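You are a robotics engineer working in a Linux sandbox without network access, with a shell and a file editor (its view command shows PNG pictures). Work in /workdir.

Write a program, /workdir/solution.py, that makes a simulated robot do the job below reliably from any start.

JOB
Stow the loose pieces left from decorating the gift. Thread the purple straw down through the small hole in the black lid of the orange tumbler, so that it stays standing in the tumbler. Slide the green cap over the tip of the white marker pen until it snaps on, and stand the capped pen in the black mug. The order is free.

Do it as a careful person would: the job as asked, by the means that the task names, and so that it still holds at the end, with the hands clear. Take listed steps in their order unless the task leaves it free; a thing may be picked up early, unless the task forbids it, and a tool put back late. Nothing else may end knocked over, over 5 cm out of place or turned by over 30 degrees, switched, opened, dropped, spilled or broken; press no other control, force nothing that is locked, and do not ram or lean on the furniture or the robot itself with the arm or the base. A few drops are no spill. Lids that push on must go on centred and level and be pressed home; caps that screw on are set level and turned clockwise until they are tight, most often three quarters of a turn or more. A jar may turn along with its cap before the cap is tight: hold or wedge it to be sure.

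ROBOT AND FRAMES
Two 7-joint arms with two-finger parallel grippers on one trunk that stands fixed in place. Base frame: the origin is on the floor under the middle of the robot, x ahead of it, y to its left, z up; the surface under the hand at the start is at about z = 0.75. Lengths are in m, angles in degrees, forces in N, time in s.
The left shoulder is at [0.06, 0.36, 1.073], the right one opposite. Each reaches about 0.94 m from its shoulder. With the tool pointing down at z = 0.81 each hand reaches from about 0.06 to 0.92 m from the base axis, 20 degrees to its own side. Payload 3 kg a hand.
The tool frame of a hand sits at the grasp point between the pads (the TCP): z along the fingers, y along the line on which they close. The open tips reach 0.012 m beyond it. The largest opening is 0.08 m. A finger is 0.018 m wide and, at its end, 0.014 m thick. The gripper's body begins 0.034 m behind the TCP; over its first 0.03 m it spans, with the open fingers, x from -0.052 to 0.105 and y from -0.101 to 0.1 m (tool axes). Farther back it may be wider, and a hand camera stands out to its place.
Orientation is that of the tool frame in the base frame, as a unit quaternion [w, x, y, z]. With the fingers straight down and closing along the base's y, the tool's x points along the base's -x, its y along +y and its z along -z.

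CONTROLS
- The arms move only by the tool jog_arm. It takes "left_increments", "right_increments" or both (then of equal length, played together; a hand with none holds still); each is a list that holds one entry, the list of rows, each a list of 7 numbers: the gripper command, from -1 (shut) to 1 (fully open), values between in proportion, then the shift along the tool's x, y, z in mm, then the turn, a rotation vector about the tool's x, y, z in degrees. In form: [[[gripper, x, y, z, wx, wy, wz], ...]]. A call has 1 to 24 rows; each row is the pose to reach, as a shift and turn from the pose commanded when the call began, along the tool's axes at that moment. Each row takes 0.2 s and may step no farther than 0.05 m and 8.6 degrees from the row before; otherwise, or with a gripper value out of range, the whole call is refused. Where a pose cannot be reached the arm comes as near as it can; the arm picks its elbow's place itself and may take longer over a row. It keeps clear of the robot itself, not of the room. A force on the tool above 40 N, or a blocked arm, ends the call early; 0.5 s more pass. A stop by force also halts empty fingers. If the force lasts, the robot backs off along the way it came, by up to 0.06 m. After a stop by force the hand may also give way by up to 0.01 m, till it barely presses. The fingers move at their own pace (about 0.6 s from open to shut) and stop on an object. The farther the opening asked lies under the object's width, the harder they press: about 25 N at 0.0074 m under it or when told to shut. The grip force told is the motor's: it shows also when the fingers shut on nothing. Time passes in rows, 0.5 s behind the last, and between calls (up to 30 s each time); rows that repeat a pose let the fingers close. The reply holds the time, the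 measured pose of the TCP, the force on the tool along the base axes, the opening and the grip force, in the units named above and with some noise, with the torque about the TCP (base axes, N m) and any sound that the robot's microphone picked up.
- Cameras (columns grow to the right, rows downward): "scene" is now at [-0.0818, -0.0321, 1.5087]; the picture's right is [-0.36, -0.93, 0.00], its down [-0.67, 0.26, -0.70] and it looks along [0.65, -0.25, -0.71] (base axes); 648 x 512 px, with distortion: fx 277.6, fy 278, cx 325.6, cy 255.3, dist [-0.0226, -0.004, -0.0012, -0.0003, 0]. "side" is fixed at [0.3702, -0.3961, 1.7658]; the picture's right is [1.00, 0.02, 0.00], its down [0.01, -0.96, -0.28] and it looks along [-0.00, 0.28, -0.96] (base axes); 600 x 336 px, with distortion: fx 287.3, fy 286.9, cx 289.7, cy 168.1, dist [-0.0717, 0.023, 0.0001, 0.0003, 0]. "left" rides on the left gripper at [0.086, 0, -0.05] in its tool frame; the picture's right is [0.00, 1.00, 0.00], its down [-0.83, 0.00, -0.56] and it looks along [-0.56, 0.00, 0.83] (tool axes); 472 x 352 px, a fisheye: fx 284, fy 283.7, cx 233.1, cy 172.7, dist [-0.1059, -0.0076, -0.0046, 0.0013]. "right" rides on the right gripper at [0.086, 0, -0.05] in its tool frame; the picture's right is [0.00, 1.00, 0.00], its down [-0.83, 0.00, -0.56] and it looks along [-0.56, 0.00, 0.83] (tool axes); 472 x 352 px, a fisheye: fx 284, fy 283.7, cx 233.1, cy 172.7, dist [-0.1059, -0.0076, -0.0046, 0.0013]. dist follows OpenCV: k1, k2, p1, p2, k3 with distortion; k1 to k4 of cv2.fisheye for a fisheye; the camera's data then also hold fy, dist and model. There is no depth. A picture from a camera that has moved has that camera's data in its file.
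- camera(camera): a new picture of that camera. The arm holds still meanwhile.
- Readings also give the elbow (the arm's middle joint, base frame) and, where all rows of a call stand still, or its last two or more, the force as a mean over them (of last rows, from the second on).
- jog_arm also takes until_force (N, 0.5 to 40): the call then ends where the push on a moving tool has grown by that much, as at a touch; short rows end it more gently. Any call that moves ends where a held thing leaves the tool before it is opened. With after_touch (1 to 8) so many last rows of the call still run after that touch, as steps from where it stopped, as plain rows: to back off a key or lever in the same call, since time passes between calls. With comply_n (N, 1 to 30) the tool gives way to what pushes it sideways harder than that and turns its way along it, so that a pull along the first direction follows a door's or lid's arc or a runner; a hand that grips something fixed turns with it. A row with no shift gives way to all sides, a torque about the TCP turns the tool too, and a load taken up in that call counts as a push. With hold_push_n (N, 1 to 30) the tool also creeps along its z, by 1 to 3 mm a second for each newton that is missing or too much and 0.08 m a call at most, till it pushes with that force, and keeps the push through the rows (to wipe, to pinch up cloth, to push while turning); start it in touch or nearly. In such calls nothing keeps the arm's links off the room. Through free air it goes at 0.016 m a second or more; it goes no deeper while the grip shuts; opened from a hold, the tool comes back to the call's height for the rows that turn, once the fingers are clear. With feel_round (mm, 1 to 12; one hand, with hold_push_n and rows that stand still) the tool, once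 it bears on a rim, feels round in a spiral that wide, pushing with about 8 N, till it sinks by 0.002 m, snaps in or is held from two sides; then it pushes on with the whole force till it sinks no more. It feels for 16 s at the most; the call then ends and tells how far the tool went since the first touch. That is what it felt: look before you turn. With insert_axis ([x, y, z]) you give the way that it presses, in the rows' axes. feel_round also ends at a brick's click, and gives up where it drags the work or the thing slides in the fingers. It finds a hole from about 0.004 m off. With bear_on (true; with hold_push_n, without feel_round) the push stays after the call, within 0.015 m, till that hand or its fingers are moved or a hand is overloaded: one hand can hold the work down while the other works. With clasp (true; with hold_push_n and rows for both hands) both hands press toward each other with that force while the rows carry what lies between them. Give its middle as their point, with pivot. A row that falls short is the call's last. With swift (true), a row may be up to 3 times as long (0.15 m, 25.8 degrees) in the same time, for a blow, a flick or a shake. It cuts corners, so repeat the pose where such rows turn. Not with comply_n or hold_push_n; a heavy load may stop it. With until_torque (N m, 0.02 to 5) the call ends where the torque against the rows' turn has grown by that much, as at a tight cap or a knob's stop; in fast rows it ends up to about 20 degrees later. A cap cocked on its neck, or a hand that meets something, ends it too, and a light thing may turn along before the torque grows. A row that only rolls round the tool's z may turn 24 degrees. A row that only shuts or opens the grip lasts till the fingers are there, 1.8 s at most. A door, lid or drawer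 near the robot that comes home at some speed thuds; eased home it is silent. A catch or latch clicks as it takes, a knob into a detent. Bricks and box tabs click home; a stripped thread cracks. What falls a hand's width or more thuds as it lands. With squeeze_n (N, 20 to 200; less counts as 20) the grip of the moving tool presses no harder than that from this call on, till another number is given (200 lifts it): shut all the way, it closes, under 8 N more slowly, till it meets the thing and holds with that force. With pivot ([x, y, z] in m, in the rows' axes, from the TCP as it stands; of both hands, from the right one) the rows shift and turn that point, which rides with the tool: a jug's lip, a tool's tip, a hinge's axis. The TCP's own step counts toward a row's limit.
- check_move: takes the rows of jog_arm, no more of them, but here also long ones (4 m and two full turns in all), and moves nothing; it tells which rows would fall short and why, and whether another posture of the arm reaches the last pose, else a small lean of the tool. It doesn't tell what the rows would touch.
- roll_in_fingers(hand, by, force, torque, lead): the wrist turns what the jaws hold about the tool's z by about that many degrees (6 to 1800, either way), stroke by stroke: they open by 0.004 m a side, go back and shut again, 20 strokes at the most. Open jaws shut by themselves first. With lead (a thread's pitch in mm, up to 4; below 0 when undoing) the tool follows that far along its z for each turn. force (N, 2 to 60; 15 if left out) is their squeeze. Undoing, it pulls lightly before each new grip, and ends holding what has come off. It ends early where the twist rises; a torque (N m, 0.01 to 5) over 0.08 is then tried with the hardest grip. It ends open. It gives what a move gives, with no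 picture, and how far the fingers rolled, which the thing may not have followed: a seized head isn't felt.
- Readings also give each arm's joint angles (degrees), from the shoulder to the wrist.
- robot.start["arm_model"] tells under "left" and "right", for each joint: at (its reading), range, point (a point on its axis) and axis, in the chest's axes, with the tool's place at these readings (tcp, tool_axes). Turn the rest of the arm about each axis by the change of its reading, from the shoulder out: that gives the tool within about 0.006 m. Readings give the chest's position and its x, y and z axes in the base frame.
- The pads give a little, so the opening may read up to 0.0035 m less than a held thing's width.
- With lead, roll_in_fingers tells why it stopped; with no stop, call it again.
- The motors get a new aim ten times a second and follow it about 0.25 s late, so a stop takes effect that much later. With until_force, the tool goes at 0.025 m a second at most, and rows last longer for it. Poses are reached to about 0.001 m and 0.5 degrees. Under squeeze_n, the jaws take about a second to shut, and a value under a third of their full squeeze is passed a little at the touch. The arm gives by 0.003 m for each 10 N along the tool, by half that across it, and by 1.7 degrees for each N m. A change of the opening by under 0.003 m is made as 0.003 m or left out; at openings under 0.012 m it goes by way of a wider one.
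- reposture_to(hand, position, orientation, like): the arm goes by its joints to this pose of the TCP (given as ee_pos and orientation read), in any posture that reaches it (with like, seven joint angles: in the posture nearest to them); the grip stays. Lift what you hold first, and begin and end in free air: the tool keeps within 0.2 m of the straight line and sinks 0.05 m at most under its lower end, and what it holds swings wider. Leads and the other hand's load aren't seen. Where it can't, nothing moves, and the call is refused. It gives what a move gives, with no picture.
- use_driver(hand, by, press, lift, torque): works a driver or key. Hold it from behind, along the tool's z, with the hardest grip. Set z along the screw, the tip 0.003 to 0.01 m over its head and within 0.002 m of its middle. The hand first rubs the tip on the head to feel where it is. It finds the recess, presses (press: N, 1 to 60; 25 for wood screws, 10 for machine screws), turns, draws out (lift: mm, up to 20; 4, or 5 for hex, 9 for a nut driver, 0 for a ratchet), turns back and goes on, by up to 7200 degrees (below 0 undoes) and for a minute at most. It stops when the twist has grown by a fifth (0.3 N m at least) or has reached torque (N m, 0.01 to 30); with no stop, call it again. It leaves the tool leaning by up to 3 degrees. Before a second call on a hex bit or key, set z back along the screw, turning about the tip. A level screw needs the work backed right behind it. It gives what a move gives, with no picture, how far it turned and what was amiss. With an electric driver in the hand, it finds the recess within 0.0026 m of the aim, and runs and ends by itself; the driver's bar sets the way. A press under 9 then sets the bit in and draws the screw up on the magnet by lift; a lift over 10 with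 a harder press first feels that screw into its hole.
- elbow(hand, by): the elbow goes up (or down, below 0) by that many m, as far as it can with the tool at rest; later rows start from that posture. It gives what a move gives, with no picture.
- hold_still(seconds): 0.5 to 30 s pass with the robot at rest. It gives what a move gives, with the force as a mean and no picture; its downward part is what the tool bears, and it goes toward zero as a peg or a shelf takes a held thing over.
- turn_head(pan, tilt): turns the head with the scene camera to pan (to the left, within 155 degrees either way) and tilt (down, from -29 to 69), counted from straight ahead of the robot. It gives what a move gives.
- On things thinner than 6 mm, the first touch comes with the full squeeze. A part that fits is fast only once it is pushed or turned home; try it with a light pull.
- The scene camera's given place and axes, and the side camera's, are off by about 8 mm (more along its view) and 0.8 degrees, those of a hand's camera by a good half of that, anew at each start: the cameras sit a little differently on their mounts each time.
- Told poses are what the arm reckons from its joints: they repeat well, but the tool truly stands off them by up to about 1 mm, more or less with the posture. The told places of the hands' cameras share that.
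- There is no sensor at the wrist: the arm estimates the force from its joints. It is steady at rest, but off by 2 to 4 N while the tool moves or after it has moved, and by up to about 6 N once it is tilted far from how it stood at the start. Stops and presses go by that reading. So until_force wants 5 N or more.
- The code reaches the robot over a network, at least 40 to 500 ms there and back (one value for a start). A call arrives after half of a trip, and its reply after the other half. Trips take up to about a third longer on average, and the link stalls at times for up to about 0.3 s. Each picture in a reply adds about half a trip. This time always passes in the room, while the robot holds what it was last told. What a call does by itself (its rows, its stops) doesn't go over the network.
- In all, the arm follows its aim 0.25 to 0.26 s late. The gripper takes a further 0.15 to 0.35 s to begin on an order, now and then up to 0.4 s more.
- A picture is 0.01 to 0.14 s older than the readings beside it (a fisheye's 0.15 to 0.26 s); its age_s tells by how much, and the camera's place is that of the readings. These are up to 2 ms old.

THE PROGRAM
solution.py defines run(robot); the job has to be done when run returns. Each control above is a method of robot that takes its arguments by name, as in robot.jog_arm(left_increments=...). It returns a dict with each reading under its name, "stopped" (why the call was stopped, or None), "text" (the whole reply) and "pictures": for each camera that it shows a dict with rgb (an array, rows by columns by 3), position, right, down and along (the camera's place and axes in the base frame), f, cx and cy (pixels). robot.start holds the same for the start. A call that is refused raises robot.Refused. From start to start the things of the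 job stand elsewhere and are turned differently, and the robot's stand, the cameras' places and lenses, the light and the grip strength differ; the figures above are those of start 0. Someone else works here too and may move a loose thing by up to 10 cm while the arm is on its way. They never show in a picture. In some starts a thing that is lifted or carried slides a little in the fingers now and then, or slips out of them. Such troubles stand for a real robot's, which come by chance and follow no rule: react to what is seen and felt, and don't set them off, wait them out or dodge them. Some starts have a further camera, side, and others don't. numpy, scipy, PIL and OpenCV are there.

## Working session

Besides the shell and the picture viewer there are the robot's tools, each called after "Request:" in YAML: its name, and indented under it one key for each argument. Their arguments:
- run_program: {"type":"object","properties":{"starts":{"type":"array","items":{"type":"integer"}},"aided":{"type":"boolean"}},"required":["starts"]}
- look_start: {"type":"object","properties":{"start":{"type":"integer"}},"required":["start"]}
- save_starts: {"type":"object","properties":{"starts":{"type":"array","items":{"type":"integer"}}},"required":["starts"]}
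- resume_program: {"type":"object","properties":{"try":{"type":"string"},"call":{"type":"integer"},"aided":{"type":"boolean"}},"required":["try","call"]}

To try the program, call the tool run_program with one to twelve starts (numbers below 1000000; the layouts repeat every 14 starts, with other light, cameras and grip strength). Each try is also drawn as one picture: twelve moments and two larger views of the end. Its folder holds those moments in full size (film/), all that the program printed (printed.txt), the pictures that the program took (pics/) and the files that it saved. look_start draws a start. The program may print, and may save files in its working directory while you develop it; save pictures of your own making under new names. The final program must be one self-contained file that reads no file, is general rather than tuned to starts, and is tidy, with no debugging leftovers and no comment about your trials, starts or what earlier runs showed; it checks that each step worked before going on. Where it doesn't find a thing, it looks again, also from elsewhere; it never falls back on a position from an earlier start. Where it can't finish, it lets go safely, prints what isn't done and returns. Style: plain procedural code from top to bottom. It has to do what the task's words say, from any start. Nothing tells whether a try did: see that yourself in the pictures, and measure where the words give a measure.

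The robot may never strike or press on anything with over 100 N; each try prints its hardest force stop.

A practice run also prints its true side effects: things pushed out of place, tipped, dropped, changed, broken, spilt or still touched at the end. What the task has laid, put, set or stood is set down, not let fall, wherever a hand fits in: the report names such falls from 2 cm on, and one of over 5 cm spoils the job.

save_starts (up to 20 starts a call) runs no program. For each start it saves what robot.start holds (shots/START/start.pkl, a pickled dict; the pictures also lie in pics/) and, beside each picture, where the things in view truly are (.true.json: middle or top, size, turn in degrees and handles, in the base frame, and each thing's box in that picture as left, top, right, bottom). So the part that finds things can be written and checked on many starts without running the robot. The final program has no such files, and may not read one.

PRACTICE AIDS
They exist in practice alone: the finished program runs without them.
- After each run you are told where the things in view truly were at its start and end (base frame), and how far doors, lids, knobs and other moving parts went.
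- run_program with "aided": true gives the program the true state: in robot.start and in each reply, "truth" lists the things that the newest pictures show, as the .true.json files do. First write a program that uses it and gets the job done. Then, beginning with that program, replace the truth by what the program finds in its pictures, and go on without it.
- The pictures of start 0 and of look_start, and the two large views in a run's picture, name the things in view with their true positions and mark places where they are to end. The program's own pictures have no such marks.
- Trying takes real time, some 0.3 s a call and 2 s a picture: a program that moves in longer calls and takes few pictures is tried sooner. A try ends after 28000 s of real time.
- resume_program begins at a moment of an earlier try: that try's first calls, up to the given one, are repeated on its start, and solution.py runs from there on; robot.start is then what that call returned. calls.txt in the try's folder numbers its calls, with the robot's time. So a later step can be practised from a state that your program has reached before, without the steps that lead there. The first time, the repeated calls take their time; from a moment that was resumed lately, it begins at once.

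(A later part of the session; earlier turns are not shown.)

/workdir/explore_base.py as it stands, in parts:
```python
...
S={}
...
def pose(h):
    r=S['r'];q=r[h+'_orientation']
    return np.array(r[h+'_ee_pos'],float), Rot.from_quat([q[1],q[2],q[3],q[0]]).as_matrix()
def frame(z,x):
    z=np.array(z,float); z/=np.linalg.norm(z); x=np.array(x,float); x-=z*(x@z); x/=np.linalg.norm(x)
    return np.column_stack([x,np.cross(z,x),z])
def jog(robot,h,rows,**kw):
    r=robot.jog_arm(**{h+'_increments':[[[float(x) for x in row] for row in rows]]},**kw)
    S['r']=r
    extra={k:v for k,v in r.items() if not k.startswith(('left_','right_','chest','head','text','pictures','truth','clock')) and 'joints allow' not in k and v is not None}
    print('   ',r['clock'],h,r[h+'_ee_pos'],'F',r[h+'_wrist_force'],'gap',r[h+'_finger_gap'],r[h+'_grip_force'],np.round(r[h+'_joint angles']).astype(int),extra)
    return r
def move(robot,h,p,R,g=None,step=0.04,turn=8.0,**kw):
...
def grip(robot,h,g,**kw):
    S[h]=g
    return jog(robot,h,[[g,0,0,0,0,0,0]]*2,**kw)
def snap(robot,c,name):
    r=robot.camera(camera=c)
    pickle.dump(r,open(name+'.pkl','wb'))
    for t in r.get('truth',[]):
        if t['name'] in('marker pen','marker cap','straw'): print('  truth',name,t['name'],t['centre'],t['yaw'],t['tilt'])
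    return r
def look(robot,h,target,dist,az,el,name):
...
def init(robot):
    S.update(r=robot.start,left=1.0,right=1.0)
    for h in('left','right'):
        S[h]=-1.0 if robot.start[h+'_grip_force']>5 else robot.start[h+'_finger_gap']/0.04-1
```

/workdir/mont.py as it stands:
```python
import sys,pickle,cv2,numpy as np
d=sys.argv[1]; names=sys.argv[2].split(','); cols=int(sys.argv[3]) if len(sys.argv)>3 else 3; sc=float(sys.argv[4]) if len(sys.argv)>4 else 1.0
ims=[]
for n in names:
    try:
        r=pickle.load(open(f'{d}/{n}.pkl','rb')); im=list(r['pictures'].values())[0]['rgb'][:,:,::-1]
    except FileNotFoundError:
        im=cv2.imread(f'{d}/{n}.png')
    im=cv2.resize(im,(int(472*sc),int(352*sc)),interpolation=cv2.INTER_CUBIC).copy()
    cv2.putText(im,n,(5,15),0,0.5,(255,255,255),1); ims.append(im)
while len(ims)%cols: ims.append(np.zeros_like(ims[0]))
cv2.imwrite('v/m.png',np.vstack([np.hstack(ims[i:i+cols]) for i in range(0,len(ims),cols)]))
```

Request:
run_program:
  starts: [0,2]
  aided: true

```text
start 0: the program ran to its end; ended at 40 s after 37 calls; force stops 0; side effects: marker/cap is still touched; picture: runs/005_start0/film.png
truly, at the start (base frame, m): straw middle [0.422, -0.481, 0.754], turned -157.0 degrees; straw hole top [0.45, -0.1, 0.754], turned -100.0 degrees; marker pen middle [0.399, 0.129, 0.758], turned 1.0 degrees; mug top [0.583, 0.191, 0.757], turned -89.0 degrees; mug middle [0.583, 0.173, 0.797], turned -89.0 degrees; candy corn plush toy middle [0.753, 0.142, 0.894]; tumbler lid middle [0.45, -0.1, 0.92], turned -90.0 degrees; wooden gift tag middle [0.59, 0.325, 0.752], turned -82.0 degrees; black bath bomb box middle [0.748, 0.102, 0.804], turned -79.0 degrees; pouch of peanut butter cups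 middle [0.655, -0.275, 0.847], turned -112.0 degrees; wooden gift tag middle [0.67, 0.35, 0.752], turned -140.0 degrees; halloween tumbler middle [0.45, -0.1, 0.836], turned -90.0 degrees; marker cap middle [0.417, 0.16, 0.773], turned -90.0 degrees; navy box lid middle [0.856, 0.116, 0.862], turned -78.0 degrees; navy gift box middle [0.856, 0.116, 0.816], turned -78.0 degrees; bath bomb box flap middle [0.773, -0.022, 0.803], turned to 0.0 degrees (shut 0.0, open 150.0)
truly, at the end (base frame, m): straw middle [0.422, -0.481, 0.754], turned -157.0 degrees; straw hole top [0.45, -0.1, 0.754], turned -100.0 degrees; marker pen middle [0.428, 0.112, 0.758], turned -26.0 degrees; mug top [0.583, 0.191, 0.757], turned -89.0 degrees; marker cap middle [0.4, 0.191, 0.973], turned -90.0 degrees; mug middle [0.583, 0.173, 0.797], turned -89.0 degrees; tumbler lid middle [0.45, -0.1, 0.92], turned -90.0 degrees; halloween tumbler middle [0.45, -0.1, 0.836], turned -90.0 degrees; wooden gift tag middle [0.59, 0.325, 0.752], turned -82.0 degrees; black bath bomb box middle [0.748, 0.102, 0.804], turned -79.0 degrees; wooden gift tag middle [0.67, 0.35, 0.752], turned -140.0 degrees; candy corn plush toy middle [0.753, 0.142, 0.894]; bath bomb box flap middle [0.773, -0.022, 0.803], turned to 0.0 degrees (shut 0.0, open 150.0)
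truly, parts that move: bath bomb box flap turns from 0 (shut) to 150 (open) degrees: 0 at the start, 0 to 0 on the way, 0 at the end
F [-0.4, 1.0, -1.2] gap 0.0157 24.7 [-64 -53 114 116  61  56 107] {}
  truth p2 straw [0.422, -0.481, 0.754] -157.0 0
  truth p2 marker pen [0.398, 0.129, 0.846] 3.0 91
  truth p2 marker cap [0.399, 0.449, 0.906] -90.0 0
move right [0.4  0.14 0.93]
    29.9 right [0.4001, 0.1408, 0.93] F [-2.0, -2.8, -0.9] gap 0.0 19.7 [-67 -29 118 128 104  45  65] {'stopped': 'stopped in row 6 (right hand): the held thing left the tool; the commanded pose is now the measured one', 'heard': 'thud', 'stopped in row 6 (right hand)': 'the held thing left the tool; the commanded pose is now the measured one'}
move right [0.4  0.14 0.93]
    30.7 right [0.4001, 0.1399, 0.9299] F [-2.1, -2.2, -1.1] gap 0.0 19.5 [-67 -29 117 128 104  45  65] {}
move left [0.4    0.2637 1.0467]
    32.5 left [0.3994, 0.2641, 1.0468] F [0.0, -1.6, 2.4] gap 0.0175 25.4 [ 17 -34 -20 159  40  60 -23] {}
move left [0.4    0.2298 1.0127]
    33.4 left [0.4008, 0.2292, 1.0118] F [0.4, -2.7, 2.1] gap 0.0175 24.8 [ 22 -29 -18 161  48  52 -26] {}
move left [0.4    0.2298 1.0127]
    34.2 left [0.3995, 0.23, 1.0138] F [-0.8, -2.0, 3.8] gap 0.0175 24.9 [ 22 -30 -18 162  48  52 -26] {}
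  truth m0 straw [0.422, -0.481, 0.754] -157.0 0
  truth m0 marker pen [0.428, 0.112, 0.758] -26.0 90
  truth m0 marker cap [0.4, 0.221, 1.004] -90.0 45
  truth m1 straw [0.422, -0.481, 0.754] -157.0 0
  truth m1 marker pen [0.428, 0.112, 0.758] -26.0 90
  truth m1 marker cap [0.4, 0.221, 1.004] -90.0 45
move left [0.4   0.222 1.005]
    36.1 left [0.4001, 0.2224, 1.0051] F [-0.2, -0.1, 3.4] gap 0.0175 25.2 [ 23 -28 -17 161  50  51 -27] {}
  truth m2 straw [0.422, -0.481, 0.754] -157.0 0
  truth m2 marker pen [0.428, 0.112, 0.758] -26.0 90
  truth m2 marker cap [0.401, 0.213, 0.996] -90.0 45
  truth m3 straw [0.422, -0.481, 0.754] -157.0 0
  truth m3 marker pen [0.428, 0.112, 0.758] -26.0 90
  truth m3 marker cap [0.401, 0.213, 0.996] -90.0 45
move left [0.4    0.2001 0.983 ]
    40.1 left [0.4, 0.2004, 0.9827] F [0.0, -2.2, 3.0] gap 0.0175 24.5 [ 27 -24 -16 162  56  47 -31] {}
  truth m4 straw [0.422, -0.481, 0.754] -157.0 0
  truth m4 marker pen [0.428, 0.112, 0.758] -26.0 90
  truth m4 marker cap [0.4, 0.191, 0.973] -90.0 45
  truth m5 straw [0.422, -0.481, 0.754] -157.0 0
  truth m5 marker pen [0.428, 0.112, 0.758] -26.0 90
  truth m5 marker cap [0.4, 0.191, 0.973] -90.0 45
  truth m6 straw [0.422, -0.481, 0.754] -157.0 0
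  truth m6 marker pen [0.428, 0.112, 0.758] -26.0 90
  truth m6 marker cap [0.4, 0.191, 0.973] -90.0 45

start 2: the program ran to its end; ended at 45 s after 37 calls; force stops 0; side effects: marker is still touched; marker/cap is still touched; picture: runs/005_start2/film.png
truly, at the start (base frame, m): straw middle [0.37, -0.263, 0.754], turned 73.0 degrees; straw hole top [0.45, 0.0, 0.754], turned -100.0 degrees; marker pen middle [0.399, 0.229, 0.758], turned 1.0 degrees; mug top [0.558, 0.226, 0.757], turned -160.0 degrees; tumbler lid middle [0.45, 0.0, 0.92], turned -90.0 degrees; pouch of peanut butter cups middle [0.655, -0.175, 0.847], turned -112.0 degrees; halloween tumbler middle [0.45, 0.0, 0.836], turned -90.0 degrees; candy corn plush toy middle [0.753, 0.242, 0.894]; mug middle [0.541, 0.22, 0.797], turned -160.0 degrees; black bath bomb box middle [0.748, 0.202, 0.804], turned -79.0 degrees; navy box lid middle [0.856, 0.216, 0.862], turned -78.0 degrees; marker cap middle [0.417, 0.26, 0.773], turned -90.0 degrees; pouch of crispy chocolates middle [0.8, -0.265, 0.845], turned -102.0 degrees; wooden gift tag middle [0.59, 0.425, 0.752], turned -82.0 degrees; wooden gift tag middle [0.67, 0.45, 0.752], turned -140.0 degrees; bath bomb box flap middle [0.773, 0.078, 0.803], turned to 0.0 degrees (shut 0.0, open 150.0)
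truly, at the end (base frame, m): straw middle [0.37, -0.263, 0.754], turned 73.0 degrees; straw hole top [0.45, 0.0, 0.754], turned -100.0 degrees; marker pen middle [0.401, 0.154, 0.94], turned -48.0 degrees; mug top [0.579, 0.233, 0.757], turned -157.0 degrees; marker cap middle [0.401, 0.207, 0.99], turned -89.0 degrees; tumbler lid middle [0.45, 0.0, 0.92], turned -90.0 degrees; halloween tumbler middle [0.45, 0.0, 0.836], turned -90.0 degrees; mug middle [0.563, 0.226, 0.797], turned -157.0 degrees; wooden gift tag middle [0.59, 0.425, 0.752], turned -82.0 degrees; black bath bomb box middle [0.748, 0.202, 0.804], turned -79.0 degrees; bath bomb box flap middle [0.773, 0.078, 0.803], turned to 0.0 degrees (shut 0.0, open 150.0); candy corn plush toy middle [0.753, 0.242, 0.894]; pouch of peanut butter cups middle [0.655, -0.175, 0.847], turned -112.0 degrees; wooden gift tag middle [0.67, 0.45, 0.752], turned -140.0 degrees
truly, parts that move: bath bomb box flap turns from 0 (shut) to 150 (open) degrees: 0 at the start, 0 to 0 on the way, 0 at the end
] {}
  truth p2 straw [0.37, -0.263, 0.754] 73.0 0
  truth p2 marker pen [0.399, 0.228, 0.847] 0.0 90
  truth p2 marker cap [0.4, 0.45, 0.907] -90.0 0
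move right [0.4  0.14 0.93]
    33.7 right [0.4, 0.1398, 0.9299] F [-1.5, -1.2, -1.0] gap 0.0152 41.9 [-66 -30 117 128 104  44  65] {}
move right [0.4  0.14 0.93]
    34.6 right [0.4001, 0.1396, 0.93] F [-2.7, -1.6, -0.5] gap 0.0152 42.3 [-67 -30 117 128 105  45  65] {}
move left [0.4    0.2637 1.0467]
    36.5 left [0.3994, 0.2643, 1.0473] F [-0.1, -0.6, 0.1] gap 0.017 42.0 [ 17 -34 -20 159  40  60 -23] {}
move left [0.4    0.2298 1.0127]
    37.7 left [0.4001, 0.229, 1.012] F [-0.4, -0.4, 0.6] gap 0.017 42.1 [ 22 -29 -18 161  48  52 -26] {}
move left [0.4    0.2298 1.0127]
    38.6 left [0.3997, 0.2305, 1.0131] F [-0.3, -0.3, 0.7] gap 0.017 42.0 [ 22 -29 -18 161  48  53 -26] {}
  truth m0 straw [0.37, -0.263, 0.754] 73.0 0
  truth m0 marker pen [0.4, 0.157, 0.942] -48.0 45
  truth m0 marker cap [0.4, 0.221, 1.004] -90.0 45
  truth m1 straw [0.37, -0.263, 0.754] 73.0 0
  truth m1 marker pen [0.4, 0.157, 0.942] -48.0 45
  truth m1 marker cap [0.4, 0.221, 1.004] -90.0 45
move left [0.4   0.222 1.005]
    41.0 left [0.4002, 0.2216, 1.0048] F [-0.9, 0.2, 2.3] gap 0.017 42.0 [ 23 -28 -17 161  50  51 -27] {}
  truth m2 straw [0.37, -0.263, 0.754] 73.0 0
  truth m2 marker pen [0.4, 0.157, 0.942] -48.0 45
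  truth m2 marker cap [0.401, 0.213, 0.996] -90.0 45
  truth m3 straw [0.37, -0.263, 0.754] 73.0 0
  truth m3 marker pen [0.4, 0.157, 0.942] -48.0 45
  truth m3 marker cap [0.401, 0.213, 0.996] -90.0 45
move left [0.4    0.2001 0.983 ]
    43.9 left [0.4004, 0.2163, 0.9991] F [-0.6, 0.5, 0.9] gap 0.017 41.5 [ 24 -27 -17 162  52  50 -28] {'stopped': "stopped in row 8 (left hand): the force on the tool changed by as much as was asked; the commanded pose now lies on the row's line, as far along as the tool got", 'stopped in row 8 (left hand)': "the force on the tool changed by as much as was asked; the commanded pose now lies on the row's line, as far along as the tool got"}
  truth m4 straw [0.37, -0.263, 0.754] 73.0 0
  truth m4 marker pen [0.401, 0.154, 0.94] -48.0 45
  truth m4 marker cap [0.401, 0.207, 0.99] -89.0 45
  truth m5 straw [0.37, -0.263, 0.754] 73.0 0
  truth m5 marker pen [0.401, 0.154, 0.94] -48.0 45
  truth m5 marker cap [0.401, 0.207, 0.99] -89.0 45
  truth m6 straw [0.37, -0.263, 0.754] 73.0 0
  truth m6 marker pen [0.401, 0.154, 0.94] -48.0 45
  truth m6 marker cap [0.401, 0.207, 0.99] -89.0 45
```

```bash
cd /workdir; grep -v straw runs/005_start2/printed.txt | cut -c1-130 | sed -n 5,36p; python3 mont.py runs/005_start2 c0,p0,p2,m0,m1,m2,m3,m4,m6 3
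```

```text
  truth s0 marker pen [0.399, 0.229, 0.758] 1.0 90
  truth s0 marker cap [0.417, 0.26, 0.773] -90.0 0
move left [0.417 0.26  0.83 ]
    7.4 left [0.4165, 0.26, 0.8311] F [0.1, 0.2, -0.6] gap 0.0799 0.0 [  8   3   7 161  -2  16  17] {}
  truth c0 marker pen [0.399, 0.229, 0.758] 1.0 90
  truth c0 marker cap [0.417, 0.26, 0.773] -90.0 0
move left [0.417 0.26  0.83 ]
    8.6 left [0.4172, 0.2599, 0.8298] F [1.0, -0.4, -1.0] gap 0.0799 0.0 [  8   3   7 161  -1  16  17] {}
move left [0.417 0.26  0.787]
    10.4 left [0.4171, 0.2602, 0.7861] F [-0.7, -0.4, 0.1] gap 0.0322 0.1 [  9  13   5 160  -6   7  20] {}
move left [0.417 0.26  0.787]
    11.3 left [0.417, 0.26, 0.7873] F [-0.8, 0.3, -0.2] gap 0.0322 0.1 [ 10  13   4 160  -7   8  21] {}
    12.9 left [0.417, 0.2601, 0.7872] F [-0.9, 0.3, -0.2] gap 0.017 41.9 [ 10  13   4 160  -7   8  21] {}
move left [0.417 0.26  0.85 ]
    14.4 left [0.4171, 0.26, 0.8501] F [0.8, -0.4, -0.6] gap 0.017 42.0 [  8  -1   8 161   0  20  15] {}
  truth c2 marker pen [0.399, 0.229, 0.758] 1.0 90
  truth c2 marker cap [0.417, 0.26, 0.837] -90.0 0
move left [0.4  0.45 0.92]
    16.6 left [0.3995, 0.4492, 0.9202] F [2.0, -0.9, -1.3] gap 0.017 42.3 [ -7 -18  -9 164  -5  34 -11] {}
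move right [0.36 0.09 1.02]
    20.5 right [0.3613, 0.0901, 1.02] F [-1.4, -0.8, -0.8] gap 0.0799 0.1 [-42 -35  90 121  39  66 119] {}
move right [0.399 0.208 0.86 ]
    22.5 right [0.3995, 0.2084, 0.86] F [-0.1, 0.3, 0.2] gap 0.0799 0.0 [-70 -59 117  97  59  63 118] {}
  truth p0 marker pen [0.399, 0.229, 0.758] 1.0 90
  truth p0 marker cap [0.4, 0.45, 0.907] -90.0 0
move right [0.399 0.208 0.86 ]
    23.7 right [0.3995, 0.2084, 0.8602] F [-0.1, 0.4, 0.1] gap 0.0799 0.0 [-70 -59 117  97  59  63 118] {}
move right [0.399 0.208 0.775]
    25.0 right [0.3995, 0.2079, 0.7748] F [-0.2, -0.3, 0.8] gap 0.04 0.0 [-74 -66 123  95  65  57 115] {}
move right [0.399 0.208 0.755]
    27.6 right [0.3988, 0.2078, 0.7619] F [-1.2, -0.5, -0.1] gap 0.04 0.1 [-75 -67 124  94  66  56 115] {'stopped': "stopped in ro
move right [0.3988 0.2078 0.7624]
```

View /workdir/v/m.png

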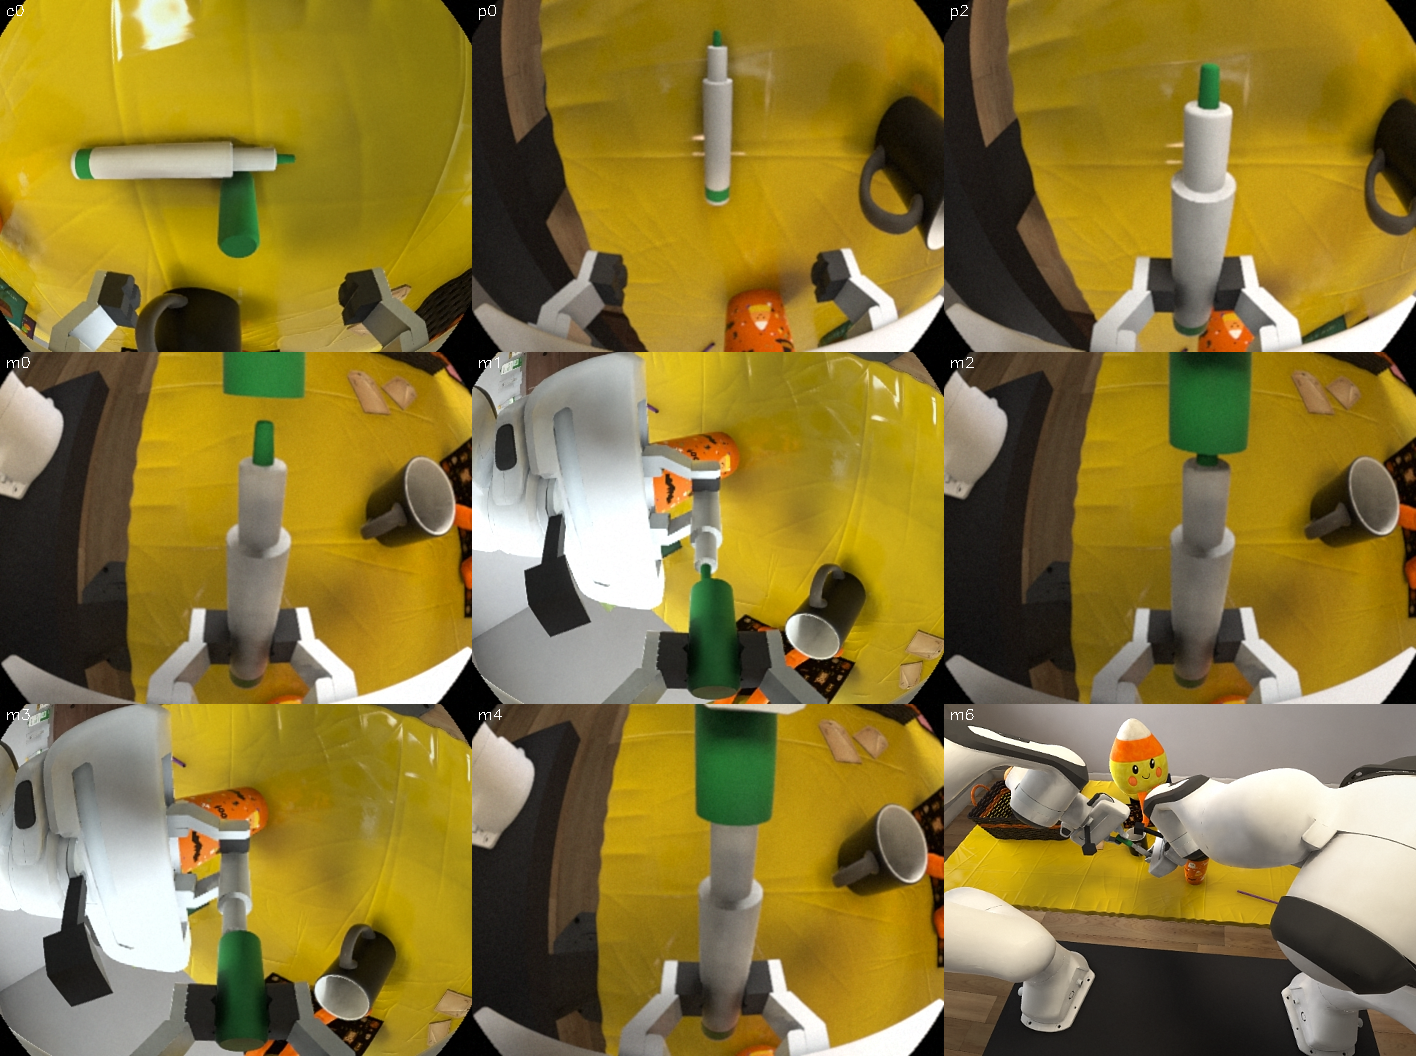

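```bash
cd /workdir; python3 -c "
import pickle,cv2,numpy as np
def im(p): return list(pickle.load(open(p,'rb'))['pictures'].values())[0]['rgb'][:,:,::-1]
def z(i,x,y,w,h,s=5,g=0.6): return cv2.resize((255*(i[y:y+h,x:x+w]/255.)**g).astype('uint8'),None,fx=s,fy=s,interpolation=cv2.INTER_CUBIC)
a=z(im('runs/005_start2/p0.pkl'),60,235,110,100)
b=z(im('runs/004_start0/c1.pkl'),130,245,170,100)
c=z(im('runs/005_start2/m1.pkl'),160,80,110,100)
d=z(im('runs/005_start2/m3.pkl'),160,250,170,100)
cv2.imwrite('v/m.png',np.vstack([np.hstack([a,b]),np.hstack([c,d])]))
"
```

```text
(no output)
```

View /workdir/v/m.png

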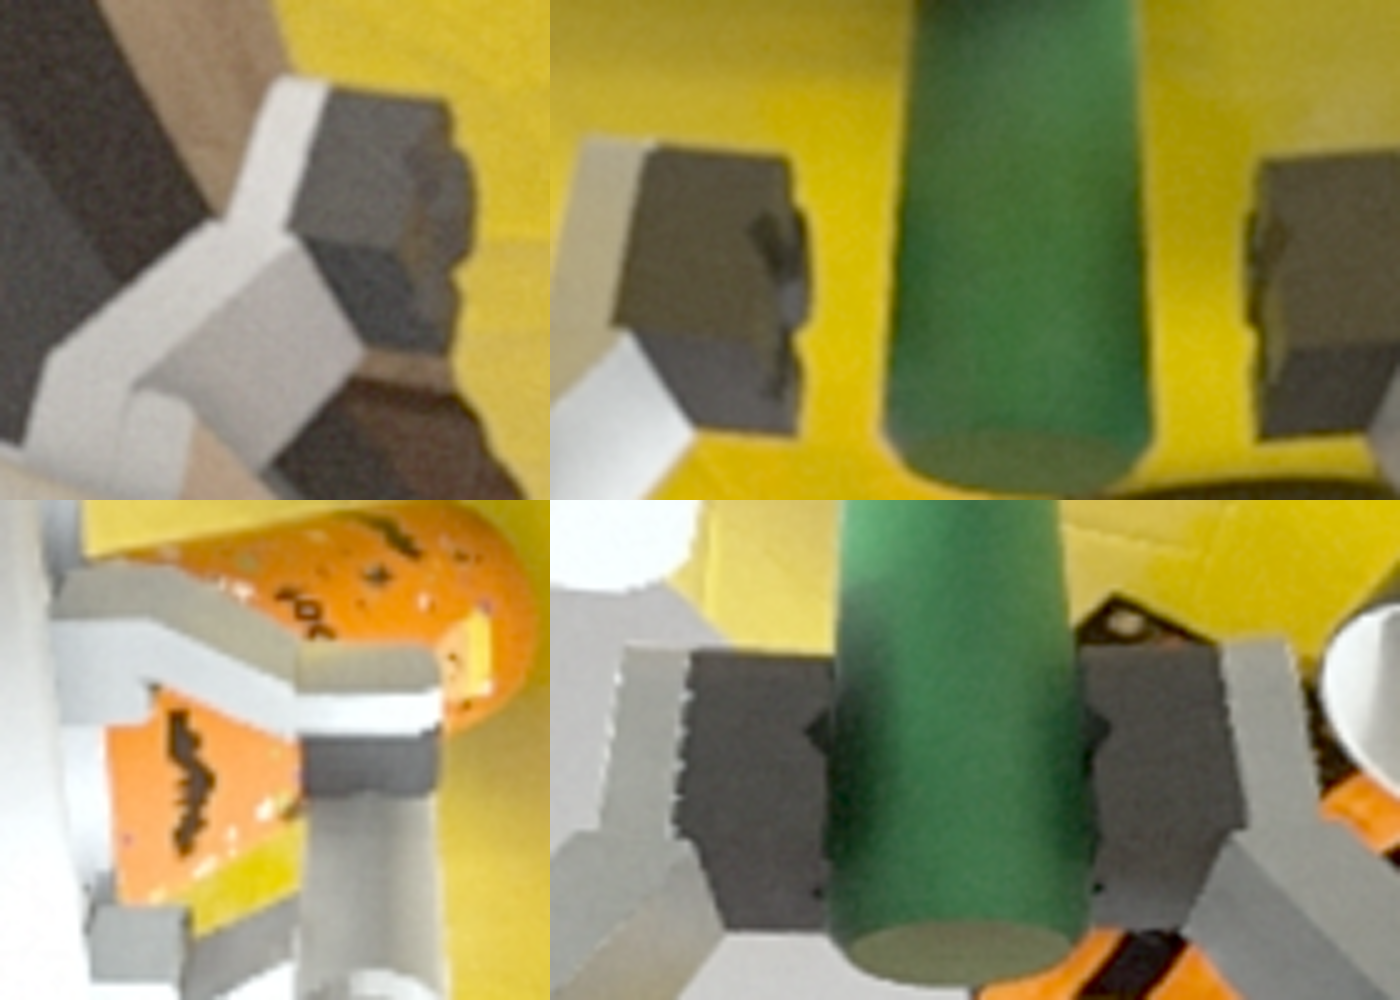

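```bash
cd /workdir; cat explore_base.py > solution.py; cat >> solution.py <<'E'
def tr(r,n):
    return [t for t in r['truth'] if t['name']==n and 'centre' in t][0]
def settle(robot,h,n=2): return jog(robot,h,[[S[h],0,0,0,0,0,0]]*n)
def run(robot):
    init(robot)
    Z=np.array([0,0,1.])
    D=frame([0,0,-1],[-1,0,0])
    move(robot,'right',[0.38,-0.35,1.02],D)
    move(robot,'left',[0.38,0.35,1.02],D)
    for i in range(3): settle(robot,'left',1)
    for d in [(.3,0,0),(.3,0,0),(.3,0,0),(-.3,0,0),(-.3,0,0),(0,.3,0),(0,.3,0),(0,-.3,0),(0,0,.3),(0,0,.3),(0,0,-.3)]:
        print(d); jog(robot,'left',[[1,*d,0,0,0]]*2)
    S['r']=robot.turn_head(pan=0,tilt=55)
    r=snap(robot,'scene','s0')
    t=tr(r,'straw'); c=np.array(t['centre']); y=np.radians(t['yaw']); d=np.array([np.cos(y),np.sin(y),0])
    hole=np.array(tr(r,'tumbler lid')['centre']); hole[2]=0.927
    if d[1]<0: d=-d
    a=np.radians(12)
    R=frame(-d*np.sin(a)-Z*np.cos(a),d)
    g=c+d*0.09
    move(robot,'right',g+Z*0.12,R); settle(robot,'right')
    snap(robot,'right','g0')
    move(robot,'right',g+Z*0.02,R,g=-0.2); settle(robot,'right')
    snap(robot,'right','g1')
    move(robot,'right',g,R,step=0.002,until_force=6)
    p,_=pose('right')
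    move(robot,'right',p+[0,0,0.0005],R)
    grip(robot,'right',-1)
    move(robot,'right',g+Z*0.1,R)
    snap(robot,'right','g2')
    off=p[2]+0.0005-0.754
    h=np.array([0.5,0.866,0])
    RI=frame(-Z*np.sin(a)+h*np.cos(a),Z)
    move(robot,'right',[0.42,-0.3,1.15],R)
    move(robot,'right',[0.42,-0.3,1.16],RI)
    top=hole+Z*(0.205+0.015)-h*off
    move(robot,'right',top,RI); settle(robot,'right')
    snap(robot,'right','i0')
    look(robot,'left',hole+Z*0.02,0.22,90,38,'i1')
    look(robot,'left',hole+Z*0.02,0.24,125,38,'i2')
    look(robot,'left',hole+Z*0.02,0.22,160,38,'i3')
    snap(robot,'scene','i4')
    look(robot,'left',hole+Z*0.02,0.3,130,38,'i5')
    move(robot,'right',top-Z*0.03,RI,step=0.004,until_force=6)
    snap(robot,'left','i6')
    move(robot,'right',top-Z*0.20,RI,step=0.005,until_force=6)
    snap(robot,'left','i7'); snap(robot,'right','i8')
    p,_=pose('right')
    grip(robot,'right',-0.3)
    move(robot,'right',p-h*0.06+Z*0.02,RI)
    snap(robot,'left','i9'); snap(robot,'scene','i10')
E
```

```text
(no output)
```

Request:
run_program:
  starts: [12]
  aided: true

```text
start 12: the program ran to its end; ended at 70 s after 53 calls; force stops 1, the hardest at 40 N; side effects: none; picture: runs/006_start12/film.png
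truly, at the start (base frame, m): straw middle [0.413, -0.474, 0.754], turned 89.0 degrees; straw hole top [0.45, -0.1, 0.754], turned -100.0 degrees; marker pen middle [0.399, 0.129, 0.758], turned 1.0 degrees; mug top [0.568, 0.169, 0.757], turned -76.0 degrees; tumbler lid middle [0.45, -0.1, 0.92], turned -90.0 degrees; mug middle [0.572, 0.152, 0.797], turned -76.0 degrees; pouch of peanut butter cups middle [0.655, -0.275, 0.847], turned -112.0 degrees; marker cap middle [0.417, 0.16, 0.773], turned -90.0 degrees; halloween tumbler middle [0.45, -0.1, 0.836], turned -90.0 degrees; black bath bomb box middle [0.748, 0.102, 0.804], turned -79.0 degrees; candy corn plush toy middle [0.753, 0.142, 0.894]; bath bomb box flap middle [0.773, -0.022, 0.803], turned to 0.0 degrees (shut 0.0, open 150.0); pouch of crispy chocolates middle [0.8, -0.365, 0.845], turned -102.0 degrees; wooden gift tag middle [0.59, 0.325, 0.752], turned -82.0 degrees; navy box lid middle [0.856, 0.116, 0.862], turned -78.0 degrees; candy jar lid middle [0.8, -0.55, 0.862], turned -90.0 degrees
truly, at the end (base frame, m): straw middle [0.45, -0.1, 0.869], turned 4.0 degrees; straw hole top [0.45, -0.1, 0.754], turned -100.0 degrees; marker pen middle [0.399, 0.129, 0.758], turned 1.0 degrees; mug top [0.568, 0.169, 0.757], turned -76.0 degrees; tumbler lid middle [0.45, -0.1, 0.92], turned -90.0 degrees; halloween tumbler middle [0.45, -0.1, 0.836], turned -90.0 degrees; pouch of peanut butter cups middle [0.655, -0.275, 0.847], turned -112.0 degrees; marker cap middle [0.417, 0.16, 0.773], turned -90.0 degrees; mug middle [0.572, 0.152, 0.797], turned -76.0 degrees; bath bomb box flap middle [0.773, -0.022, 0.803], turned to 0.0 degrees (shut 0.0, open 150.0)
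truly, parts that move: bath bomb box flap turns from 0 (shut) to 150 (open) degrees: 0 at the start, 0 to 0 on the way, 0 at the end
 [0.399, 0.129, 0.758] 1.0 90
  truth i3 marker cap [0.417, 0.16, 0.773] -90.0 0
  truth i4 straw [0.451, -0.107, 1.057] -126.0 91
  truth i4 marker pen [0.399, 0.129, 0.758] 1.0 90
  truth i4 marker cap [0.417, 0.16, 0.773] -90.0 0
move left [0.3605 0.0067 1.1103]
    54.4 left [0.3591, 0.0053, 1.11] F [1.6, 0.7, -0.6] gap 0.08 0.1 [ 45 -25   5 144   3  44  -2] {'stops so far': '1, the hardest at 40 N'}
  truth i5 straw [0.451, -0.107, 1.057] -126.0 91
  truth i5 marker pen [0.399, 0.129, 0.758] 1.0 90
  truth i5 marker cap [0.417, 0.16, 0.773] -90.0 0
move right [ 0.4446 -0.1093  1.117 ]
    57.0 right [0.4447, -0.1096, 1.1167] F [-0.5, -0.8, 1.8] gap 0.0065 39.7 [-27 -50  49 162 128  69  64] {'stops so far': '1, the hardest at 40 N'}
  truth i6 straw [0.451, -0.101, 1.027] -144.0 90
  truth i6 marker pen [0.399, 0.129, 0.758] 1.0 90
  truth i6 marker cap [0.417, 0.16, 0.773] -90.0 0
move right [ 0.4446 -0.1093  0.947 ]
    62.8 right [0.4439, -0.1095, 0.9976] F [0.3, -0.4, 0.6] gap 0.0065 39.9 [-39 -31  65 164 139  72  42] {'stops so far': '1, the hardest at 40 N'}
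    65.6 right [0.4444, -0.109, 0.9592] F [-0.2, 0.1, 3.1] gap 0.0065 39.9 [-49 -22  74 163 140  72  32] {'stopped': "stopped in row 10 (right hand): the force on the tool changed by as much as was asked; the commanded pose now lies on the row's line, as far along as the tool got", 'stops so far': '1, the hardest at 40 N', 'stopped in row 10 (right hand)': "the force on the tool changed by as much as was asked; the commanded pose now lies on the row's line, as far along as the tool got"}
  truth i7 straw [0.449, -0.1, 0.869] 2.0 90
  truth i7 marker pen [0.399, 0.129, 0.758] 1.0 90
  truth i7 marker cap [0.417, 0.16, 0.773] -90.0 0
  truth i8 straw [0.449, -0.1, 0.869] 2.0 90
  truth i8 marker pen [0.399, 0.129, 0.758] 1.0 90
  truth i8 marker cap [0.417, 0.16, 0.773] -90.0 0
    67.7 right [0.4444, -0.1091, 0.9592] F [-0.2, -0.5, 1.2] gap 0.0283 0.0 [-49 -22  74 163 140  72  32] {'stops so far': '1, the hardest at 40 N'}
move right [ 0.4144 -0.161   0.9792]
    68.8 right [0.4143, -0.1609, 0.9788] F [0.5, 1.9, 0.0] gap 0.0283 0.1 [-40 -33  59 172 134  80  39] {'stops so far': '1, the hardest at 40 N'}
  truth i9 straw [0.45, -0.1, 0.869] 4.0 89
  truth i9 marker pen [0.399, 0.129, 0.758] 1.0 90
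  truth i9 marker cap [0.417, 0.16, 0.773] -90.0 0
  truth i10 straw [0.45, -0.1, 0.869] 4.0 89
  truth i10 marker pen [0.399, 0.129, 0.758] 1.0 90
  truth i10 marker cap [0.417, 0.16, 0.773] -90.0 0
```

```bash
cd /workdir; grep -v "marker" runs/006_start12/printed.txt | cut -c1-170 | sed -n 3,62p | grep -v '^('; python3 mont.py runs/006_start12 g0,g1,g2,i1,i2,i3,i4,i6,i7,i8,i9,i10 4 0.85
```

```text
move left [0.38 0.35 1.02]
    3.8 left [0.3796, 0.3496, 1.0198] F [0.5, -1.8, -1.4] gap 0.08 0.1 [  9 -39  -7 162  -5  56   6] {}
    4.7 left [0.3798, 0.3495, 1.0201] F [0.6, -1.5, -1.0] gap 0.08 0.0 [  9 -39  -7 162  -6  57   6] {}
    5.6 left [0.3798, 0.3495, 1.0201] F [0.6, -1.5, -1.1] gap 0.08 0.0 [  9 -39  -7 162  -6  57   6] {}
    6.5 left [0.3798, 0.3495, 1.0201] F [0.6, -1.5, -1.0] gap 0.08 0.0 [  9 -39  -7 162  -6  57   6] {}
    7.6 left [0.3798, 0.3495, 1.0201] F [0.6, -1.5, -1.0] gap 0.08 0.0 [  9 -39  -7 162  -6  57   6] {}
    8.8 left [0.3787, 0.35, 1.02] F [0.7, -1.4, -0.8] gap 0.08 0.0 [  9 -39  -7 162  -6  57   6] {}
    9.9 left [0.3787, 0.35, 1.02] F [0.7, -1.4, -0.7] gap 0.08 0.0 [  9 -39  -7 162  -6  57   6] {}
    11.0 left [0.3787, 0.35, 1.02] F [0.7, -1.4, -0.8] gap 0.08 0.0 [  9 -39  -7 162  -6  57   6] {}
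    12.1 left [0.3787, 0.35, 1.02] F [0.6, -1.4, -0.8] gap 0.08 0.1 [  9 -39  -7 162  -6  57   6] {}
    13.2 left [0.3787, 0.35, 1.02] F [0.7, -1.4, -0.7] gap 0.08 0.1 [  9 -39  -7 162  -6  57   6] {}
    14.3 left [0.3793, 0.351, 1.0197] F [-0.1, -1.5, -0.5] gap 0.08 0.1 [  9 -39  -7 162  -6  57   6] {}
    15.4 left [0.3792, 0.3509, 1.0197] F [-0.2, -1.5, -0.4] gap 0.08 0.0 [  9 -39  -7 162  -6  57   6] {}
    16.5 left [0.3792, 0.3509, 1.0197] F [-0.2, -1.6, -0.5] gap 0.08 0.0 [  9 -39  -7 162  -6  57   6] {}
    17.6 left [0.3792, 0.3509, 1.0197] F [-0.2, -1.6, -0.5] gap 0.08 0.1 [  9 -39  -7 162  -6  57   6] {}
    18.8 left [0.3792, 0.3509, 1.0197] F [-0.2, -1.6, -0.4] gap 0.08 0.0 [  9 -39  -7 162  -6  57   6] {}
  truth s0 straw [0.413, -0.474, 0.754] 89.0 0
move right [ 0.4146 -0.384   0.874 ]
    23.7 right [0.4146, -0.3831, 0.8746] F [-0.6, 0.8, -1.0] gap 0.08 0.1 [-37 -10  38 164 -14  25 104] {}
    24.8 right [0.4145, -0.3833, 0.8744] F [0.4, 1.4, -2.4] gap 0.08 0.1 [-37 -10  37 164 -14  25 104] {}
  truth g0 straw [0.413, -0.474, 0.754] 89.0 0
move right [ 0.4146 -0.384   0.774 ]
    28.7 right [0.414, -0.385, 0.7741] F [-1.7, 0.7, -0.4] gap 0.0315 0.0 [-103  -39  123  154   71   23   46] {}
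    29.8 right [0.414, -0.385, 0.7742] F [-1.6, 0.7, -0.5] gap 0.0315 0.1 [-103  -39  123  154   71   23   46] {}
  truth g1 straw [0.413, -0.474, 0.754] 89.0 0
move right [ 0.4146 -0.384   0.754 ]
    32.3 right [0.4148, -0.3847, 0.7642] F [0.7, 3.4, -0.5] gap 0.0315 0.1 [-105  -41  126  153   74   22   44] {'stopped': "stopped in row 8 (right hand): the force on t
move right [ 0.4148 -0.3847  0.7647]
    33.2 right [0.4148, -0.3843, 0.7642] F [0.7, 2.6, -1.0] gap 0.0315 0.1 [-104  -41  126  153   74   22   45] {}
    35.0 right [0.4149, -0.3844, 0.7642] F [0.8, 2.5, -1.0] gap 0.0065 40.1 [-104  -41  126  153   74   22   45] {}
move right [ 0.4146 -0.384   0.854 ]
    36.3 right [0.4132, -0.3847, 0.8543] F [-0.5, 1.6, -1.9] gap 0.0065 40.1 [-78 -37  94 160  54  32  57] {}
  truth g2 straw [0.412, -0.473, 0.844] 89.0 1
move right [ 0.42 -0.3   1.15]
    38.9 right [0.4202, -0.3002, 1.1508] F [0.3, 1.6, -1.3] gap 0.0065 39.9 [-53 -59  49 137  29  86  69] {}
move right [ 0.42 -0.3   1.16]
    42.0 right [0.4205, -0.3001, 1.1594] F [-0.3, -0.1, 0.2] gap 0.0065 39.4 [-42 -49  18 164  90  91  63] {}
move right [ 0.4446 -0.1093  1.147 ]
    43.7 right [0.4444, -0.109, 1.1471] F [0.0, 0.8, 0.8] gap 0.0065 40.2 [-27 -52  46 161 124  69  69] {}
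    44.8 right [0.4444, -0.1089, 1.1471] F [0.3, 1.0, 0.6] gap 0.0065 40.2 [-27 -52  46 161 124  69  69] {}
  truth i0 straw [0.45, -0.099, 1.057] -118.0 91
move left [ 0.45   -0.0238  1.0611]
    48.3 left [0.4502, -0.0237, 1.0611] F [1.9, 2.3, -1.8] gap 0.08 0.1 [ 48  -5  -6 129  18  45 -60] {}
  truth i1 straw [0.45, -0.099, 1.057] -117.0 91
move left [ 0.3972 -0.0247  1.0734]
    50.5 left [0.3972, -0.0244, 1.0737] F [1.9, 1.3, -1.7] gap 0.08 0.0 [ 44 -14   4 140   5  37 -10] {}
  truth i2 straw [0.45, -0.099, 1.057] -117.0 91
move left [ 0.3784 -0.0739  1.0611]
    52.4 left [0.3826, -0.0554, 1.0652] F [1.8, 2.6, -0.9] gap 0.08 0.0 [ 40 -12  13 138  -6  34  24] {'stopped': 'stopped in row 5 (left hand): the force on the tool pas
```

View /workdir/v/m.png

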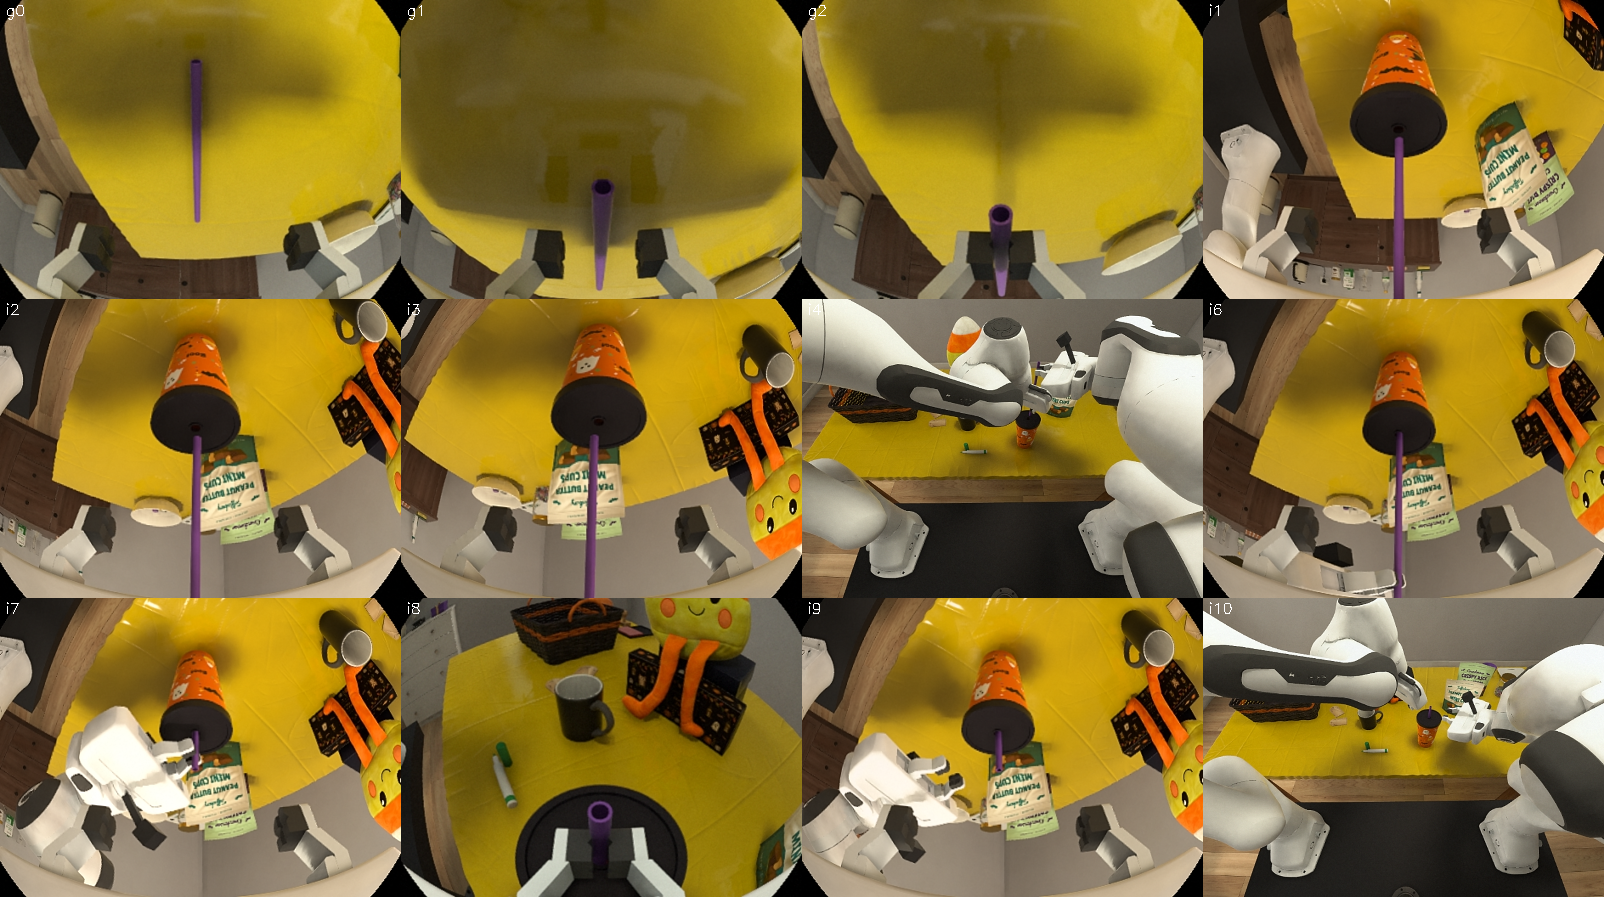

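```bash
cd /workdir; cat > t1.py <<'E'
import pickle,numpy as np,cv2
from scipy.spatial.transform import Rotation as Rot
np.set_printoptions(precision=4,suppress=True,linewidth=200)
ims=[]
for s in range(20):
    st=pickle.load(open(f'shots/{s}/start.pkl','rb'))
    for h in ('left','right'):
        q=st[h+'_orientation'];R=Rot.from_quat([*q[1:],q[0]]).as_matrix();p=st['pictures'][h]
        if s<8 and h=='left': print(s,h,R.T@(p['position']-st[h+'_ee_pos']),R.T@p['along'],p['f'],p['cx'],p['cy'],p['dist'],p['rgb'].shape, st['pictures']['scene']['f'])
        if s<10: ims.append(cv2.resize(p['rgb'][:,:,::-1],None,fx=0.65,fy=0.65,interpolation=cv2.INTER_AREA))
cv2.imwrite('v/m.png',np.vstack([np.hstack(ims[i:i+5]) for i in range(0,20,5)]))
E
python3 t1.py
```

```text
0 left [ 0.0864  0.0001 -0.0516] [-0.5628  0.0007  0.8267] 284.0 233.1 172.7 [-0.1059 -0.0076 -0.0046  0.0013] (352, 472, 3) 277.6
1 left [ 0.0853  0.0004 -0.0502] [-0.5634  0.0004  0.8262] 284.0 233.1 172.7 [-0.1059 -0.0076 -0.0046  0.0013] (352, 472, 3) 338.1
2 left [ 0.0866  0.0001 -0.0516] [-0.5627  0.0011  0.8267] 284.0 233.1 172.7 [-0.1059 -0.0076 -0.0046  0.0013] (352, 472, 3) 341.1
3 left [ 0.0863  0.0002 -0.0517] [-0.5639 -0.0005  0.8259] 284.0 233.1 172.7 [-0.1059 -0.0076 -0.0046  0.0013] (352, 472, 3) 272.5
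4 left [ 0.0861 -0.0002 -0.0517] [-0.5628  0.0003  0.8266] 284.0 233.1 172.7 [-0.1059 -0.0076 -0.0046  0.0013] (352, 472, 3) 283.4
5 left [ 0.0859 -0.0003 -0.0518] [-0.5635  0.0016  0.8262] 284.0 233.1 172.7 [-0.1059 -0.0076 -0.0046  0.0013] (352, 472, 3) 328.3
6 left [ 0.0862 -0.0003 -0.0517] [-0.5634  0.0005  0.8262] 284.0 233.1 172.7 [-0.1059 -0.0076 -0.0046  0.0013] (352, 472, 3) 322.8
7 left [ 0.0859 -0.0003 -0.0517] [-0.5639  0.0007  0.8258] 284.0 233.1 172.7 [-0.1059 -0.0076 -0.0046  0.0013] (352, 472, 3) 341.1
```

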